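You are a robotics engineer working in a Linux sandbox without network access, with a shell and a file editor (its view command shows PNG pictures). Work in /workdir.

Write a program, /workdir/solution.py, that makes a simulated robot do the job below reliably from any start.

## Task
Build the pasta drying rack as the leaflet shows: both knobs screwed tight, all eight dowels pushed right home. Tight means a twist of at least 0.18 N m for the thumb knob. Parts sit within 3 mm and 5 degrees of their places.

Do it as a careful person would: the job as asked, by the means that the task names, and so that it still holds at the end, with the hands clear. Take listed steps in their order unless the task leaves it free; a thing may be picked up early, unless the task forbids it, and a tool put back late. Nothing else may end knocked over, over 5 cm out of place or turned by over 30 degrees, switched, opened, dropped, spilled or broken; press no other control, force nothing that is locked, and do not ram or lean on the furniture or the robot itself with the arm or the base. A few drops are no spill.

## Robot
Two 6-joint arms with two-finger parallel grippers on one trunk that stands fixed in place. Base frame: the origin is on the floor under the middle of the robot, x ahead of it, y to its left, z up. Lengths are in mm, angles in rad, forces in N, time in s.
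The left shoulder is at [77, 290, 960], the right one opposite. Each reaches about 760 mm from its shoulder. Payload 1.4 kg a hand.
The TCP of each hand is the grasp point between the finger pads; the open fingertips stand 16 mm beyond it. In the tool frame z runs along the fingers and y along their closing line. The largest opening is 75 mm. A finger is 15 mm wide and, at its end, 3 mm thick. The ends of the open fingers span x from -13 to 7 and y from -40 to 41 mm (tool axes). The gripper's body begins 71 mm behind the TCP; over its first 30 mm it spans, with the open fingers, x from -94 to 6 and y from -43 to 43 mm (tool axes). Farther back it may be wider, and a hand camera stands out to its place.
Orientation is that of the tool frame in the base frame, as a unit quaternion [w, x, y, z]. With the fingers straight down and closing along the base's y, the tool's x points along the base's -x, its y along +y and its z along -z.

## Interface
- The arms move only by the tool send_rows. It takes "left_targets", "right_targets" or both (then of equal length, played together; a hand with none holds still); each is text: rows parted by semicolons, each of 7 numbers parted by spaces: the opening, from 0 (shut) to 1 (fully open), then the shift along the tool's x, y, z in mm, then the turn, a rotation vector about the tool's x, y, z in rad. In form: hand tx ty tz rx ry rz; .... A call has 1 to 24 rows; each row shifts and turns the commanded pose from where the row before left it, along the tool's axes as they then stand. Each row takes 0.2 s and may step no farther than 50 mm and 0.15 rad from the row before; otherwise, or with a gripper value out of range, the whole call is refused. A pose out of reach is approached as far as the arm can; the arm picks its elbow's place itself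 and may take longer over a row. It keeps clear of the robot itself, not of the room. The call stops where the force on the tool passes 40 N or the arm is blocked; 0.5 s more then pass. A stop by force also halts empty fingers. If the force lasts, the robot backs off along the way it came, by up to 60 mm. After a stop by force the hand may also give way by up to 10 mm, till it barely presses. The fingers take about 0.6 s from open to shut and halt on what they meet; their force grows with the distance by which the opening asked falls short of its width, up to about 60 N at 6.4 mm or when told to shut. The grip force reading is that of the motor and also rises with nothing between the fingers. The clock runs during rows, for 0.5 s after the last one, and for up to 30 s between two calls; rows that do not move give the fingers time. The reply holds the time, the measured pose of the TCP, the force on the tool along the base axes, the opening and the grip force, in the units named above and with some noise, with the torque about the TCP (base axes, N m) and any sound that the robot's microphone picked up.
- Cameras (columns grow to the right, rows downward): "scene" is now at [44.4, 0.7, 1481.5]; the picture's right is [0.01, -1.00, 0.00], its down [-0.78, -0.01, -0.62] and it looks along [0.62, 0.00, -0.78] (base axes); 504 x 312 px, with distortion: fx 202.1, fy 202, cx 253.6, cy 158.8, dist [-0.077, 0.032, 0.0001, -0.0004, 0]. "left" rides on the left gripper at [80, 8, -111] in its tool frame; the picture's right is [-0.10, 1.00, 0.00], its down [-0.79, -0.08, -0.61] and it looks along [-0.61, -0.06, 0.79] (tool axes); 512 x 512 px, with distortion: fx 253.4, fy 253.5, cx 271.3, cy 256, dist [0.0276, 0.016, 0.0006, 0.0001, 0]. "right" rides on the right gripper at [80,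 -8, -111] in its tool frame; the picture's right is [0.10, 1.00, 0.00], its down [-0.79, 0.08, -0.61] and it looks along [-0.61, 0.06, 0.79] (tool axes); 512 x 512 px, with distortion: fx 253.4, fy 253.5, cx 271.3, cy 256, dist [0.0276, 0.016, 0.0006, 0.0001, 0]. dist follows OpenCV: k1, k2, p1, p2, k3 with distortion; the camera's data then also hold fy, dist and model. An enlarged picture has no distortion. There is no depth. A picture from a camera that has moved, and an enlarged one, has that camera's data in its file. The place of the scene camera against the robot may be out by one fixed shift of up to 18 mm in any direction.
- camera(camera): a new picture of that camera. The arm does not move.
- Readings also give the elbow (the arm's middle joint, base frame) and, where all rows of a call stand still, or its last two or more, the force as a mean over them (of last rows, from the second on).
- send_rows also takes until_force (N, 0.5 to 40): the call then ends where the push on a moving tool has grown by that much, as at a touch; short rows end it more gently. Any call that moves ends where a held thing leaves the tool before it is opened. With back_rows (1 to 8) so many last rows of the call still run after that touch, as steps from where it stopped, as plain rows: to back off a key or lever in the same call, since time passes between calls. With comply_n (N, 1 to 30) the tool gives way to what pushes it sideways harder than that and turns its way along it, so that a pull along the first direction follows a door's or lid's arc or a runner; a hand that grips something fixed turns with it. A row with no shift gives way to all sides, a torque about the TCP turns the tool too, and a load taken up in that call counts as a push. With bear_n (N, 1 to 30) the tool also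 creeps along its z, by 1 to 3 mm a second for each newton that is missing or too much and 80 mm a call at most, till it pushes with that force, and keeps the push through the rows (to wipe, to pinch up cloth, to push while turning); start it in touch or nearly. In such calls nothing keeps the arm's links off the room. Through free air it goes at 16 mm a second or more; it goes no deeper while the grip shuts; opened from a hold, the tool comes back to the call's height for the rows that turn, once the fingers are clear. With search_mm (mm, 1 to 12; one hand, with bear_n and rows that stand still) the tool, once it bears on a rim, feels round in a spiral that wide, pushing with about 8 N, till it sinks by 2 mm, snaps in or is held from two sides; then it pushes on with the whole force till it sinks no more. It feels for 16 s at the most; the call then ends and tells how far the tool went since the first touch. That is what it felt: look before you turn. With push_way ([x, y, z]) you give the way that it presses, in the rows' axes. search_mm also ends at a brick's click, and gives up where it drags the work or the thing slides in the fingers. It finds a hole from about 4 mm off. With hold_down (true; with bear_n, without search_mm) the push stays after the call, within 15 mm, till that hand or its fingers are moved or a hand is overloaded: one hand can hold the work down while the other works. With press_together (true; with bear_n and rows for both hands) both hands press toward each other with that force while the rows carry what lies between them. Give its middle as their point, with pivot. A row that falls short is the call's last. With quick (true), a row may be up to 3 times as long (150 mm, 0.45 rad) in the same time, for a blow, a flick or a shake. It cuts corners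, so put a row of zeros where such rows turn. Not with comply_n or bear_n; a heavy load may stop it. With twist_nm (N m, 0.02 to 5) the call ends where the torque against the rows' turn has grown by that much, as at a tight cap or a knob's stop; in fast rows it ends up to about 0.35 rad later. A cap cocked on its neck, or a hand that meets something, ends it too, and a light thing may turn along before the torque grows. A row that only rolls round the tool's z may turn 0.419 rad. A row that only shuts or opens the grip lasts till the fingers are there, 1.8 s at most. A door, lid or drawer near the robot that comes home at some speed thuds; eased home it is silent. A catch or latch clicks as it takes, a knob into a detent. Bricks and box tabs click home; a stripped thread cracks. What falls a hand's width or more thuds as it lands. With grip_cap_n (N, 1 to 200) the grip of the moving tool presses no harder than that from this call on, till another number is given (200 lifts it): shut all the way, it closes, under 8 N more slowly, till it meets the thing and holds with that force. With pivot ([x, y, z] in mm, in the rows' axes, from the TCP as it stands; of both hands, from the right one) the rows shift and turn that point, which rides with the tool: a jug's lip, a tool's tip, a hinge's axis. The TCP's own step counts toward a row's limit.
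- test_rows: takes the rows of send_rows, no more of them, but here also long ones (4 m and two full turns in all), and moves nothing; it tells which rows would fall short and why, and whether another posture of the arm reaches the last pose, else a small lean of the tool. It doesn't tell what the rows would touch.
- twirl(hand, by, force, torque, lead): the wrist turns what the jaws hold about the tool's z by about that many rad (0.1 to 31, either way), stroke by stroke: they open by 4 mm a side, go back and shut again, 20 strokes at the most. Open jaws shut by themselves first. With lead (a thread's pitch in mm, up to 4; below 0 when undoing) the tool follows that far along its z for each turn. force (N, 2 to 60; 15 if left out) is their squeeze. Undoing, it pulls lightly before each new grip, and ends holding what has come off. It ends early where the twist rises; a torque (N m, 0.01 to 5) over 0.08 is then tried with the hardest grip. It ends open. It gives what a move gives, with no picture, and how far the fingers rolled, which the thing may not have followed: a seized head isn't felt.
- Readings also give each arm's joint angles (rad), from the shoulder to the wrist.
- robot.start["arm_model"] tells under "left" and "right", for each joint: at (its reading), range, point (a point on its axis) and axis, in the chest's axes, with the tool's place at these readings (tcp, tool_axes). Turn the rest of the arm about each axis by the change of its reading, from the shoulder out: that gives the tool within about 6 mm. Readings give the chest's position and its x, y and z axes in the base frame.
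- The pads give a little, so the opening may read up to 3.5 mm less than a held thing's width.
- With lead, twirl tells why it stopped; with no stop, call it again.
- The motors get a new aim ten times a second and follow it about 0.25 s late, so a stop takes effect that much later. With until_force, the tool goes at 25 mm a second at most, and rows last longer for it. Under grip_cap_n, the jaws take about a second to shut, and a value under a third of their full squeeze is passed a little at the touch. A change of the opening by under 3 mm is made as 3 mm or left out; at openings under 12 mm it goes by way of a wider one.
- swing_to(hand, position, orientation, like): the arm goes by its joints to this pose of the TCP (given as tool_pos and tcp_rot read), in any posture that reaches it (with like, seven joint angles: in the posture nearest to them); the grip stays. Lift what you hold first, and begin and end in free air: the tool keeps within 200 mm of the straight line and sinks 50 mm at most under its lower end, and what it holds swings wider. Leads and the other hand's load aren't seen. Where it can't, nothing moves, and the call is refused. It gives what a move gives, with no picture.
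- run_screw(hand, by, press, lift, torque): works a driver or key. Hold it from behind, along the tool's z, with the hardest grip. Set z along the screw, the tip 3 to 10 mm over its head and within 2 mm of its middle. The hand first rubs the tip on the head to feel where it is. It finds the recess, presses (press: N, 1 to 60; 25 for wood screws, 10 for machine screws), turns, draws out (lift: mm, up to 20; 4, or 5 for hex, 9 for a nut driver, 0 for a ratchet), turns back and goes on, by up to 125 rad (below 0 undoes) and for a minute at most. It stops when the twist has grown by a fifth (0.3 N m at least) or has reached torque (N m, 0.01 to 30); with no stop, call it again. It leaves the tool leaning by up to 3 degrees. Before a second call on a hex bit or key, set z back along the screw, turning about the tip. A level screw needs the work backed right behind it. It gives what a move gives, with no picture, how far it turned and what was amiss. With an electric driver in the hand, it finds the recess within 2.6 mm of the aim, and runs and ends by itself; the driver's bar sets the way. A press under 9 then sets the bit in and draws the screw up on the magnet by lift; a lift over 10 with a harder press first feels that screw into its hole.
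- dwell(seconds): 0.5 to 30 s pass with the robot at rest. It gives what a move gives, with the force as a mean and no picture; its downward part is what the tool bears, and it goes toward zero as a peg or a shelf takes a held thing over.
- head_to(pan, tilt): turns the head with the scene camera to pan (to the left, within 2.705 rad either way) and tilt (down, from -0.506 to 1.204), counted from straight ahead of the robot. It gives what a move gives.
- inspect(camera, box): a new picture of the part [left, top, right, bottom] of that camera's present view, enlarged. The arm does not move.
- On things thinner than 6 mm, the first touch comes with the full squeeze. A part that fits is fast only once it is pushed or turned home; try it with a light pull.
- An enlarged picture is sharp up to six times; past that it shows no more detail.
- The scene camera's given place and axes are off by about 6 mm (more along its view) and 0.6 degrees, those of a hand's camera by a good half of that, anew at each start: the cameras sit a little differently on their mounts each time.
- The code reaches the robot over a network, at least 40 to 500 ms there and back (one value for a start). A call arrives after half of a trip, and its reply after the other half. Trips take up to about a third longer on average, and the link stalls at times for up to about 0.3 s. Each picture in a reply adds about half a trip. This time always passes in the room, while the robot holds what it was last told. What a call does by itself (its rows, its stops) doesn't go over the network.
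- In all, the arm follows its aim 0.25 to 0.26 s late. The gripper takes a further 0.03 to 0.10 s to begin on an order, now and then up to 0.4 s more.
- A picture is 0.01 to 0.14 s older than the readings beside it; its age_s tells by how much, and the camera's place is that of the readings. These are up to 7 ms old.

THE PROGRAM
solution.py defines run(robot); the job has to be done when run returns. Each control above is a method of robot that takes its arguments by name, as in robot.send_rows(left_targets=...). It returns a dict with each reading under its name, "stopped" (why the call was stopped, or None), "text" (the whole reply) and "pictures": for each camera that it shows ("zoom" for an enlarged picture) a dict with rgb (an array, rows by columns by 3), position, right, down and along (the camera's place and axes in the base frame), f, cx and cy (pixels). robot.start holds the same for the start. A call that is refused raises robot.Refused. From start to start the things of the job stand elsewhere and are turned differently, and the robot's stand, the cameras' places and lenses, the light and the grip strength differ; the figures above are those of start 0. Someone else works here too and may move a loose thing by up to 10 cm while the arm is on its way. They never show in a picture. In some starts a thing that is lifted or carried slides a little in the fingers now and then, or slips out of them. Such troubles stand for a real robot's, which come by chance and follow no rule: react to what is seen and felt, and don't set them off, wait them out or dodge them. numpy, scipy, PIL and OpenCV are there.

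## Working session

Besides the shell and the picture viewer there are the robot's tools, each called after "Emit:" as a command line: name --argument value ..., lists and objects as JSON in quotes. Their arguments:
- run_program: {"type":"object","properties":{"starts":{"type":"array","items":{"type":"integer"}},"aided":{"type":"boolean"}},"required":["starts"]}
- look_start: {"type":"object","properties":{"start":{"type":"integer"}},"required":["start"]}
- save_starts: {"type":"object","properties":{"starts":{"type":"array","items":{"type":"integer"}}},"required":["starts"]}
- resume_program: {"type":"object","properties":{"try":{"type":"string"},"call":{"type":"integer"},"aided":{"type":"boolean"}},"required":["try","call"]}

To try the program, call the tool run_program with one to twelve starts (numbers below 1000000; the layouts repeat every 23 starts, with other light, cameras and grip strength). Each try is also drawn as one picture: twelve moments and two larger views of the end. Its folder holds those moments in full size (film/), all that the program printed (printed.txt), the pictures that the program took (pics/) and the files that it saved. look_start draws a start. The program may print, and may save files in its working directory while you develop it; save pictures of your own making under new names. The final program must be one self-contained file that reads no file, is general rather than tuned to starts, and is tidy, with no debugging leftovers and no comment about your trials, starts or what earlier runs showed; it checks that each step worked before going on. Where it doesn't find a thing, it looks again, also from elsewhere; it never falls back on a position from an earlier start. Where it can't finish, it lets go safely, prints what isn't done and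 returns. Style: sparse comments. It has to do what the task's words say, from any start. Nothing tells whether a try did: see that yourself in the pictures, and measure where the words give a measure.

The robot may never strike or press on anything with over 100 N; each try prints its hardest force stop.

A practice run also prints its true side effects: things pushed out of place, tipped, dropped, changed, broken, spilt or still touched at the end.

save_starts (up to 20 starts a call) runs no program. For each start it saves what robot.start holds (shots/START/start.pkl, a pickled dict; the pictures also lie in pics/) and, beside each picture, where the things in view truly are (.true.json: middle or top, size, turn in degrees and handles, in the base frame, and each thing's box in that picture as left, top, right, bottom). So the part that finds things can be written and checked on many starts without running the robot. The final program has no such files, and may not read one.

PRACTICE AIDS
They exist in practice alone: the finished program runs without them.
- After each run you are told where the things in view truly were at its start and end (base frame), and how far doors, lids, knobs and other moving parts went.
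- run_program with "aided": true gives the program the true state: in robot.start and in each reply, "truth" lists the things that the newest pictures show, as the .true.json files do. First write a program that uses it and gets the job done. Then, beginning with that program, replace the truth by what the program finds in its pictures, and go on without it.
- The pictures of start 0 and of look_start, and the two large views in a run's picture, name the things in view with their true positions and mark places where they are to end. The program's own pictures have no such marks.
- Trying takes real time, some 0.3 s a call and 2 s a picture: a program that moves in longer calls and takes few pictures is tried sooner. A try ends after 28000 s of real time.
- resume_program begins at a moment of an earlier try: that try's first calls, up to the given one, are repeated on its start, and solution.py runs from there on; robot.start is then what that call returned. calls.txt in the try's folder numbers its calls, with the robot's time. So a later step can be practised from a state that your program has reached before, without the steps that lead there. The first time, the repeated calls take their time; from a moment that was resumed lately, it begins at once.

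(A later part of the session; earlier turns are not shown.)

Emit:
run_program --starts '[4,7,1,6,8,11,13,15]' --aided true

```text
start 4: the program ran to its end; ended at 1695 s after 1315 calls; force stops 0; side effects: none; picture: runs/045_start4/film.png
truly, at the start (base frame, mm): pasta rack foot middle [519.0, 50.0, 762.0], turned -82.0 degrees; pasta rack post middle [645.0, -110.0, 864.0], turned -91.0 degrees; pasta rack post middle [644.0, -190.0, 864.0], turned -91.0 degrees; pasta rack beam middle [569.0, 176.0, 767.0], turned -91.0 degrees; drying dowel middle [436.0, 323.0, 766.0], turned 179.0 degrees; drying dowel middle [476.0, 322.0, 766.0], turned 179.0 degrees; drying dowel middle [516.0, 321.0, 766.0], turned 179.0 degrees; drying dowel middle [556.0, 321.0, 766.0], turned 179.0 degrees; drying dowel middle [428.0, -277.0, 766.0], turned 179.0 degrees; drying dowel middle [468.0, -278.0, 766.0], turned 179.0 degrees; drying dowel middle [508.0, -278.0, 766.0], turned 179.0 degrees; drying dowel middle [548.0, -279.0, 766.0], turned 179.0 degrees; thumb knob middle [570.0, -139.0, 760.0], turned -84.0 degrees; thumb knob middle [447.0, -125.0, 760.0], turned 82.0 degrees
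truly, at the end (base frame, mm): pasta rack foot middle [460.0, 13.0, 762.0], turned -90.0 degrees; pasta rack post middle [560.0, 13.0, 866.0], turned -91.0 degrees; pasta rack post middle [360.0, 13.0, 866.0], turned -92.0 degrees; pasta rack beam middle [460.0, 12.0, 957.0], turned -90.0 degrees; drying dowel middle [521.0, 90.0, 954.0], turned 180.0 degrees; drying dowel middle [482.0, 90.0, 955.0], turned 174.0 degrees; drying dowel middle [438.0, 90.0, 955.0], turned 175.0 degrees; drying dowel middle [399.0, 90.0, 955.0], turned 87.0 degrees; drying dowel middle [521.0, -65.0, 955.0], turned 4.0 degrees; drying dowel middle [483.0, -65.0, 955.0], turned 93.0 degrees; drying dowel middle [441.0, -65.0, 955.0], turned 56.0 degrees; drying dowel middle [396.0, -65.0, 955.0], turned 94.0 degrees; thumb knob middle [360.0, 13.0, 980.0], turned 139.0 degrees; thumb knob middle [560.0, 13.0, 980.0], turned -53.0 degrees
TROUBLE the post is not where it should be
TROUBLE the dowel would not go home
FINISHED call 1315 t 1694.5

start 7: the program ran to its end; ended at 1673 s after 1137 calls; force stops 0; side effects: none; picture: runs/045_start7/film.png
truly, at the start (base frame, mm): pasta rack foot middle [460.0, 38.0, 762.0], turned -90.0 degrees; pasta rack post middle [541.0, -91.0, 864.0], turned -90.0 degrees; pasta rack post middle [541.0, -171.0, 864.0], turned -90.0 degrees; pasta rack beam middle [459.0, 193.0, 767.0], turned -90.0 degrees; drying dowel middle [323.0, 337.0, 766.0], turned -180.0 degrees; drying dowel middle [363.0, 338.0, 766.0], turned -180.0 degrees; drying dowel middle [403.0, 338.0, 766.0], turned -180.0 degrees; drying dowel middle [443.0, 338.0, 766.0], turned -180.0 degrees; drying dowel middle [327.0, -263.0, 766.0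], turned -180.0 degrees; drying dowel middle [367.0, -262.0, 766.0], turned -180.0 degrees; drying dowel middle [407.0, -262.0, 766.0], turned -180.0 degrees; drying dowel middle [447.0, -262.0, 766.0], turned -180.0 degrees; thumb knob middle [445.0, -124.0, 760.0], turned 164.0 degrees; thumb knob middle [303.0, -111.0, 760.0], turned -24.0 degrees; blue work board middle [440.0, 38.0, 754.0], turned -90.0 degrees
truly, at the end (base frame, mm): pasta rack foot middle [413.0, 29.0, 762.0], turned -91.0 degrees; pasta rack post middle [314.0, 31.0, 866.0], turned -3.0 degrees; pasta rack post middle [513.0, 27.0, 866.0], turned -93.0 degrees; pasta rack beam middle [413.0, 30.0, 957.0], turned -91.0 degrees; drying dowel middle [478.0, 106.0, 954.0], turned 174.0 degrees; drying dowel middle [435.0, 107.0, 954.0], turned 174.0 degrees; drying dowel middle [393.0, 107.0, 955.0], turned 174.0 degrees; drying dowel middle [350.0, 108.0, 955.0], turned 175.0 degrees; drying dowel middle [472.0, -49.0, 955.0], turned 2.0 degrees; drying dowel middle [433.0, -48.0, 955.0], turned 87.0 degrees; drying dowel middle [390.0, -47.0, 955.0], turned 91.0 degrees; drying dowel middle [349.0, -46.0, 955.0], turned 66.0 degrees; thumb knob middle [314.0, 31.0, 980.0], turned 64.0 degrees; thumb knob middle [513.0, 28.0, 980.0], turned 126.0 degrees; yellow t-shirt middle [560.0, -547.0, 772.0], its own corners (two of the hem, then the upper outer ends) [[565.0, -626.0, 741.0], [556.0, -554.0, 741.0], [659.0, -498.0, 741.0], [484.0, -602.0, 741.0]], the middle of its top edge [583.0, -463.0, 745.0], 20% lying open; checked towel middle [575.0, 570.0, 764.0], its own corners [[472.0, 656.0, 745.0], [549.0, 576.0, 741.0], [693.0, 578.0, 741.0], [609.0, 462.0, 742.0]], 16% lying open
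FINISHED call 1137 t 1673.0

start 1: the program ran to its end; ended at 1560 s after 1264 calls; force stops 0; side effects: none; picture: runs/045_start1/film.png
truly, at the start (base frame, mm): pasta rack foot middle [526.0, 108.0, 762.0], turned -90.0 degrees; pasta rack post middle [606.0, -22.0, 864.0], turned -90.0 degrees; pasta rack post middle [606.0, -102.0, 864.0], turned -90.0 degrees; pasta rack beam middle [525.0, 263.0, 767.0], turned -90.0 degrees; drying dowel middle [390.0, 408.0, 766.0], turned -180.0 degrees; drying dowel middle [430.0, 408.0, 766.0], turned -180.0 degrees; drying dowel middle [470.0, 408.0, 766.0], turned -180.0 degrees; drying dowel middle [510.0, 408.0, 766.0], turned -180.0 degrees; drying dowel middle [391.0, -192.0, 766.0], turned -180.0 degrees; drying dowel middle [431.0, -192.0, 766.0], turned -180.0 degrees; drying dowel middle [471.0, -192.0, 766.0], turned -180.0 degrees; drying dowel middle [511.0, -192.0, 766.0], turned -180.0 degrees; thumb knob middle [542.0, -51.0, 760.0], turned -103.0 degrees; thumb knob middle [386.0, 14.0, 760.0], turned -91.0 degrees; yellow t-shirt middle [610.0, -447.0, 772.0], its own corners (two of the hem, then the upper outer ends) [[615.0, -526.0, 741.0], [606.0, -454.0, 741.0], [709.0, -398.0, 741.0], [534.0, -502.0, 741.0]], the middle of its top edge [633.0, -363.0, 745.0], 20% lying open
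truly, at the end (base frame, mm): pasta rack foot middle [462.0, 123.0, 762.0], turned -92.0 degrees; pasta rack post middle [562.0, 119.0, 866.0], turned -93.0 degrees; pasta rack post middle [362.0, 127.0, 866.0], turned -93.0 degrees; pasta rack beam middle [462.0, 124.0, 957.0], turned -92.0 degrees; drying dowel middle [525.0, 199.0, 954.0], turned 177.0 degrees; drying dowel middle [487.0, 200.0, 954.0], turned 171.0 degrees; drying dowel middle [443.0, 202.0, 954.0], turned 173.0 degrees; drying dowel middle [400.0, 203.0, 954.0], turned 173.0 degrees; drying dowel middle [525.0, 44.0, 955.0], turned 5.0 degrees; drying dowel middle [479.0, 44.0, 954.0], turned 2.0 degrees; drying dowel middle [436.0, 46.0, 955.0], turned 1.0 degrees; drying dowel middle [395.0, 48.0, 955.0], turned 2.0 degrees; thumb knob middle [362.0, 128.0, 980.0], turned 164.0 degrees; thumb knob middle [562.0, 120.0, 980.0], turned 112.0 degrees; yellow t-shirt middle [610.0, -447.0, 772.0], its own corners (two of the hem, then the upper outer ends) [[615.0, -526.0, 741.0], [606.0, -454.0, 741.0], [709.0, -398.0, 741.0], [534.0, -502.0, 741.0]], the middle of its top edge [633.0, -363.0, 745.0], 20% lying open
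FINISHED call 1264 t 1559.8

start 6: the program ran to its end; ended at 1238 s after 1156 calls; force stops 0; side effects: none; picture: runs/045_start6/film.png
truly, at the start (base frame, mm): pasta rack foot middle [466.0, 126.0, 762.0], turned 106.0 degrees; pasta rack post middle [580.0, -44.0, 864.0], turned -91.0 degrees; pasta rack post middle [578.0, -124.0, 864.0], turned -91.0 degrees; pasta rack beam middle [469.0, 266.0, 767.0], turned 92.0 degrees; drying dowel middle [372.0, 390.0, 766.0], turned 179.0 degrees; drying dowel middle [412.0, 389.0, 766.0], turned 179.0 degrees; drying dowel middle [452.0, 389.0, 766.0], turned 179.0 degrees; drying dowel middle [492.0, 388.0, 766.0], turned 179.0 degrees; drying dowel middle [362.0, -210.0, 766.0], turned 179.0 degrees; drying dowel middle [402.0, -211.0, 766.0], turned 179.0 degrees; drying dowel middle [442.0, -211.0, 766.0], turned 179.0 degrees; drying dowel middle [482.0, -212.0, 766.0], turned 179.0 degrees; thumb knob middle [524.0, -63.0, 760.0], turned -65.0 degrees; thumb knob middle [341.0, -67.0, 760.0], turned 37.0 degrees; blue work board middle [482.0, 88.0, 754.0], turned -91.0 degrees; yellow t-shirt middle [610.0, -497.0, 772.0], its own corners (two of the hem, then the upper outer ends) [[615.0, -576.0, 741.0], [606.0, -504.0, 741.0], [709.0, -448.0, 741.0], [534.0, -552.0, 741.0]], the middle of its top edge [633.0, -413.0, 745.0], 20% lying open
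truly, at the end (base frame, mm): pasta rack foot middle [455.0, 88.0, 762.0], turned 93.0 degrees; pasta rack post middle [555.0, 93.0, 866.0], turned -89.0 degrees; pasta rack post middle [355.0, 83.0, 866.0], turned -89.0 degrees; pasta rack beam middle [455.0, 87.0, 957.0], turned 93.0 degrees; drying dowel middle [516.0, 168.0, 954.0], turned 176.0 degrees; drying dowel middle [471.0, 166.0, 954.0], turned 179.0 degrees; drying dowel middle [429.0, 163.0, 954.0], turned 178.0 degrees; drying dowel middle [390.0, 161.0, 955.0], turned 90.0 degrees; drying dowel middle [524.0, 14.0, 955.0], turned 10.0 degrees; drying dowel middle [481.0, 11.0, 955.0], turned 9.0 degrees; drying dowel middle [439.0, 9.0, 955.0], turned 14.0 degrees; drying dowel middle [396.0, 7.0, 955.0], turned 91.0 degrees; thumb knob middle [355.0, 83.0, 980.0], turned -173.0 degrees; thumb knob middle [555.0, 93.0, 980.0], turned -106.0 degrees; yellow t-shirt middle [610.0, -497.0, 772.0], its own corners (two of the hem, then the upper outer ends) [[615.0, -576.0, 741.0], [606.0, -504.0, 741.0], [709.0, -448.0, 741.0], [534.0, -552.0, 741.0]], the middle of its top edge [633.0, -413.0, 745.0], 20% lying open; checked towel middle [625.0, 620.0, 764.0], its own corners [[522.0, 706.0, 745.0], [599.0, 626.0, 741.0], [743.0, 628.0, 741.0], [659.0, 512.0, 742.0]], 16% lying open
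FINISHED call 1156 t 1238.1

start 8: the program ran to its end; ended at 1523 s after 1253 calls; force stops 0; side effects: none; picture: runs/045_start8/film.png
truly, at the start (base frame, mm): pasta rack foot middle [436.0, 90.0, 762.0], turned 80.0 degrees; pasta rack post middle [592.0, -51.0, 864.0], turned -89.0 degrees; pasta rack post middle [594.0, -131.0, 864.0], turned -89.0 degrees; pasta rack beam middle [505.0, 232.0, 767.0], turned -89.0 degrees; drying dowel middle [366.0, 374.0, 766.0], turned -179.0 degrees; drying dowel middle [406.0, 375.0, 766.0], turned -179.0 degrees; drying dowel middle [446.0, 376.0, 766.0], turned -179.0 degrees; drying dowel middle [486.0, 377.0, 766.0], turned -179.0 degrees; drying dowel middle [381.0, -226.0, 766.0], turned -179.0 degrees; drying dowel middle [421.0, -225.0, 766.0], turned -179.0 degrees; drying dowel middle [461.0, -224.0, 766.0], turned -179.0 degrees; drying dowel middle [501.0, -223.0, 766.0], turned -179.0 degrees; thumb knob middle [483.0, -98.0, 760.0], turned -112.0 degrees; thumb knob middle [347.0, -65.0, 760.0], turned 54.0 degrees; blue work board middle [489.0, 77.0, 754.0], turned -89.0 degrees
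truly, at the end (base frame, mm): pasta rack foot middle [424.0, 66.0, 762.0], turned 88.0 degrees; pasta rack post middle [524.0, 63.0, 866.0], turned -94.0 degrees; pasta rack post middle [324.0, 70.0, 866.0], turned -94.0 degrees; pasta rack beam middle [424.0, 66.0, 957.0], turned -92.0 degrees; drying dowel middle [490.0, 142.0, 954.0], turned 172.0 degrees; drying dowel middle [446.0, 143.0, 954.0], turned 174.0 degrees; drying dowel middle [407.0, 144.0, 954.0], turned 171.0 degrees; drying dowel middle [363.0, 146.0, 954.0], turned 173.0 degrees; drying dowel middle [484.0, -13.0, 955.0], turned 3.0 degrees; drying dowel middle [440.0, -12.0, 955.0], turned 1.0 degrees; drying dowel middle [400.0, -10.0, 955.0], turned 90.0 degrees; drying dowel middle [359.0, -9.0, 955.0], turned 83.0 degrees; thumb knob middle [324.0, 70.0, 980.0], turned 156.0 degrees; thumb knob middle [524.0, 63.0, 980.0], turned -119.0 degrees; yellow t-shirt middle [610.0, -497.0, 772.0], its own corners (two of the hem, then the upper outer ends) [[615.0, -576.0, 741.0], [606.0, -504.0, 741.0], [709.0, -448.0, 741.0], [534.0, -552.0, 741.0]], the middle of its top edge [633.0, -413.0, 745.0], 20% lying open
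FINISHED call 1253 t 1522.8

start 11: the program ran to its end; ended at 1303 s after 1149 calls; force stops 0; side effects: none; picture: runs/045_start11/film.png
truly, at the start (base frame, mm): pasta rack foot middle [569.0, -42.0, 762.0], turned -91.0 degrees; pasta rack post middle [647.0, -173.0, 864.0], turned -91.0 degrees; pasta rack post middle [646.0, -253.0, 864.0], turned -91.0 degrees; pasta rack beam middle [571.0, 113.0, 767.0], turned -91.0 degrees; drying dowel middle [438.0, 260.0, 766.0], turned 179.0 degrees; drying dowel middle [478.0, 260.0, 766.0], turned 179.0 degrees; drying dowel middle [518.0, 259.0, 766.0], turned 179.0 degrees; drying dowel middle [558.0, 259.0, 766.0], turned 179.0 degrees; drying dowel middle [429.0, -340.0, 766.0], turned 179.0 degrees; drying dowel middle [469.0, -340.0, 766.0], turned 179.0 degrees; drying dowel middle [509.0, -341.0, 766.0], turned 179.0 degrees; drying dowel middle [549.0, -341.0, 766.0], turned 179.0 degrees; thumb knob middle [552.0, -162.0, 760.0], turned 15.0 degrees; thumb knob middle [396.0, -127.0, 760.0], turned -130.0 degrees; blue work board middle [549.0, -41.0, 754.0], turned -91.0 degrees
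truly, at the end (base frame, mm): pasta rack foot middle [472.0, -20.0, 762.0], turned -96.0 degrees; pasta rack post middle [571.0, -29.0, 866.0], turned -97.0 degrees; pasta rack post middle [373.0, -9.0, 866.0], turned -97.0 degrees; pasta rack beam middle [472.0, -17.0, 957.0], turned -96.0 degrees; drying dowel middle [541.0, 53.0, 953.0], turned 172.0 degrees; drying dowel middle [503.0, 57.0, 953.0], turned 165.0 degrees; drying dowel middle [461.0, 62.0, 953.0], turned 85.0 degrees; drying dowel middle [417.0, 66.0, 953.0], turned 86.0 degrees; drying dowel middle [528.0, -101.0, 956.0], turned -2.0 degrees; drying dowel middle [484.0, -96.0, 956.0], turned -4.0 degrees; drying dowel middle [443.0, -92.0, 956.0], turned -3.0 degrees; drying dowel middle [401.0, -88.0, 957.0], turned -2.0 degrees; thumb knob middle [373.0, -7.0, 981.0], turned -112.0 degrees; thumb knob middle [571.0, -27.0, 981.0], turned 94.0 degrees
FINISHED call 1149 t 1303.0

start 13: the program ran to its end; ended at 1494 s after 1153 calls; force stops 0; side effects: none; picture: runs/045_start13/film.png
truly, at the start (base frame, mm): pasta rack foot middle [451.0, 9.0, 762.0], turned -92.0 degrees; pasta rack post middle [526.0, -124.0, 864.0], turned -92.0 degrees; pasta rack post middle [523.0, -204.0, 864.0], turned -92.0 degrees; pasta rack beam middle [459.0, 115.0, 767.0], turned 86.0 degrees; drying dowel middle [329.0, 314.0, 766.0], turned 178.0 degrees; drying dowel middle [369.0, 313.0, 766.0], turned 178.0 degrees; drying dowel middle [408.0, 311.0, 766.0], turned 178.0 degrees; drying dowel middle [448.0, 310.0, 766.0], turned 178.0 degrees; drying dowel middle [304.0, -285.0, 766.0], turned 178.0 degrees; drying dowel middle [344.0, -287.0, 766.0], turned 178.0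 degrees; drying dowel middle [384.0, -288.0, 766.0], turned 178.0 degrees; drying dowel middle [424.0, -290.0, 766.0], turned 178.0 degrees; thumb knob middle [439.0, -108.0, 760.0], turned -166.0 degrees; thumb knob middle [296.0, -95.0, 760.0], turned -53.0 degrees; blue work board middle [431.0, 10.0, 754.0], turned -92.0 degrees
truly, at the end (base frame, mm): pasta rack foot middle [414.0, 1.0, 762.0], turned -94.0 degrees; pasta rack post middle [314.0, 8.0, 866.0], turned -6.0 degrees; pasta rack post middle [514.0, -6.0, 866.0], turned -96.0 degrees; pasta rack beam middle [414.0, 1.0, 957.0], turned 86.0 degrees; drying dowel middle [483.0, 74.0, 954.0], turned 170.0 degrees; drying dowel middle [440.0, 77.0, 955.0], turned 171.0 degrees; drying dowel middle [396.0, 79.0, 955.0], turned 172.0 degrees; drying dowel middle [355.0, 82.0, 955.0], turned 172.0 degrees; drying dowel middle [473.0, -81.0, 955.0], turned 89.0 degrees; drying dowel middle [430.0, -78.0, 955.0], turned 84.0 degrees; drying dowel middle [387.0, -75.0, 955.0], turned 88.0 degrees; drying dowel middle [345.0, -72.0, 955.0], turned 91.0 degrees; thumb knob middle [314.0, 8.0, 980.0], turned 74.0 degrees; thumb knob middle [514.0, -6.0, 980.0], turned 98.0 degrees; yellow t-shirt middle [560.0, -547.0, 772.0], its own corners (two of the hem, then the upper outer ends) [[565.0, -626.0, 741.0], [556.0, -554.0, 741.0], [659.0, -498.0, 741.0], [484.0, -602.0, 741.0]], the middle of its top edge [583.0, -463.0, 745.0], 20% lying open; checked towel middle [575.0, 570.0, 764.0], its own corners [[472.0, 656.0, 745.0], [549.0, 576.0, 741.0], [693.0, 578.0, 741.0], [609.0, 462.0, 742.0]], 16% lying open
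FINISHED call 1153 t 1493.4

start 15: the program ran to its end; ended at 1418 s after 1180 calls; force stops 0; side effects: none; picture: runs/045_start15/film.png
truly, at the start (base frame, mm): pasta rack foot middle [555.0, -23.0, 762.0], turned -93.0 degrees; pasta rack post middle [629.0, -156.0, 864.0], turned -93.0 degrees; pasta rack post middle [626.0, -236.0, 864.0], turned -93.0 degrees; pasta rack beam middle [411.0, 116.0, 767.0], turned 79.0 degrees; drying dowel middle [434.0, 283.0, 766.0], turned 177.0 degrees; drying dowel middle [474.0, 281.0, 766.0], turned 177.0 degrees; drying dowel middle [514.0, 279.0, 766.0], turned 177.0 degrees; drying dowel middle [554.0, 278.0, 766.0], turned 177.0 degrees; drying dowel middle [407.0, -316.0, 766.0], turned 177.0 degrees; drying dowel middle [447.0, -318.0, 766.0], turned 177.0 degrees; drying dowel middle [487.0, -320.0, 766.0], turned 177.0 degrees; drying dowel middle [527.0, -322.0, 766.0], turned 177.0 degrees; thumb knob middle [544.0, -191.0, 760.0], turned -4.0 degrees; thumb knob middle [395.0, -164.0, 760.0], turned -153.0 degrees
truly, at the end (base frame, mm): pasta rack foot middle [462.0, -31.0, 762.0], turned -92.0 degrees; pasta rack post middle [562.0, -35.0, 866.0], turned -94.0 degrees; pasta rack post middle [363.0, -27.0, 866.0], turned -95.0 degrees; pasta rack beam middle [462.0, -31.0, 957.0], turned 87.0 degrees; drying dowel middle [530.0, 44.0, 955.0], turned 171.0 degrees; drying dowel middle [486.0, 46.0, 955.0], turned 172.0 degrees; drying dowel middle [447.0, 47.0, 955.0], turned 89.0 degrees; drying dowel middle [400.0, 50.0, 955.0], turned 174.0 degrees; drying dowel middle [520.0, -111.0, 955.0], turned -2.0 degrees; drying dowel middle [478.0, -109.0, 955.0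], turned 1.0 degrees; drying dowel middle [440.0, -107.0, 955.0], turned 62.0 degrees; drying dowel middle [395.0, -105.0, 955.0], turned 3.0 degrees; thumb knob middle [363.0, -27.0, 980.0], turned -125.0 degrees; thumb knob middle [562.0, -35.0, 980.0], turned 80.0 degrees
TROUBLE the post is not where it was
FINISHED call 1180 t 1418.3
```

```bash
cd /workdir; ls; ls src dev; wc -l src/*.py
```

```text
bak
ck
dev
pics
runs
shots
solution.py
src
start0
tab.py
dev:
__pycache__
cal0.py
cal1.py
cal2.py
cal3.py
cal_006_start1.pkl
dbg.py
ed.py
exp.py
fingers.py
fr1.py
fr2.py
kin.py
mock.py
mont.py
plot.py
reach.py
rect.py
show.py
vis0.py

src:
__pycache__
a_geometry.py
b_shapes.py
c_picture.py
d_model.py
e_fit.py
f_find.py
g_motion.py
h_scene.py
i_hand.py
j_feed.py
k_build.py
l_run.py
   134 src/a_geometry.py
   237 src/b_shapes.py
    98 src/c_picture.py
   318 src/d_model.py
   182 src/e_fit.py
   110 src/f_find.py
   245 src/g_motion.py
   225 src/h_scene.py
   116 src/i_hand.py
   193 src/j_feed.py
   277 src/k_build.py
    61 src/l_run.py
  2196 total
```

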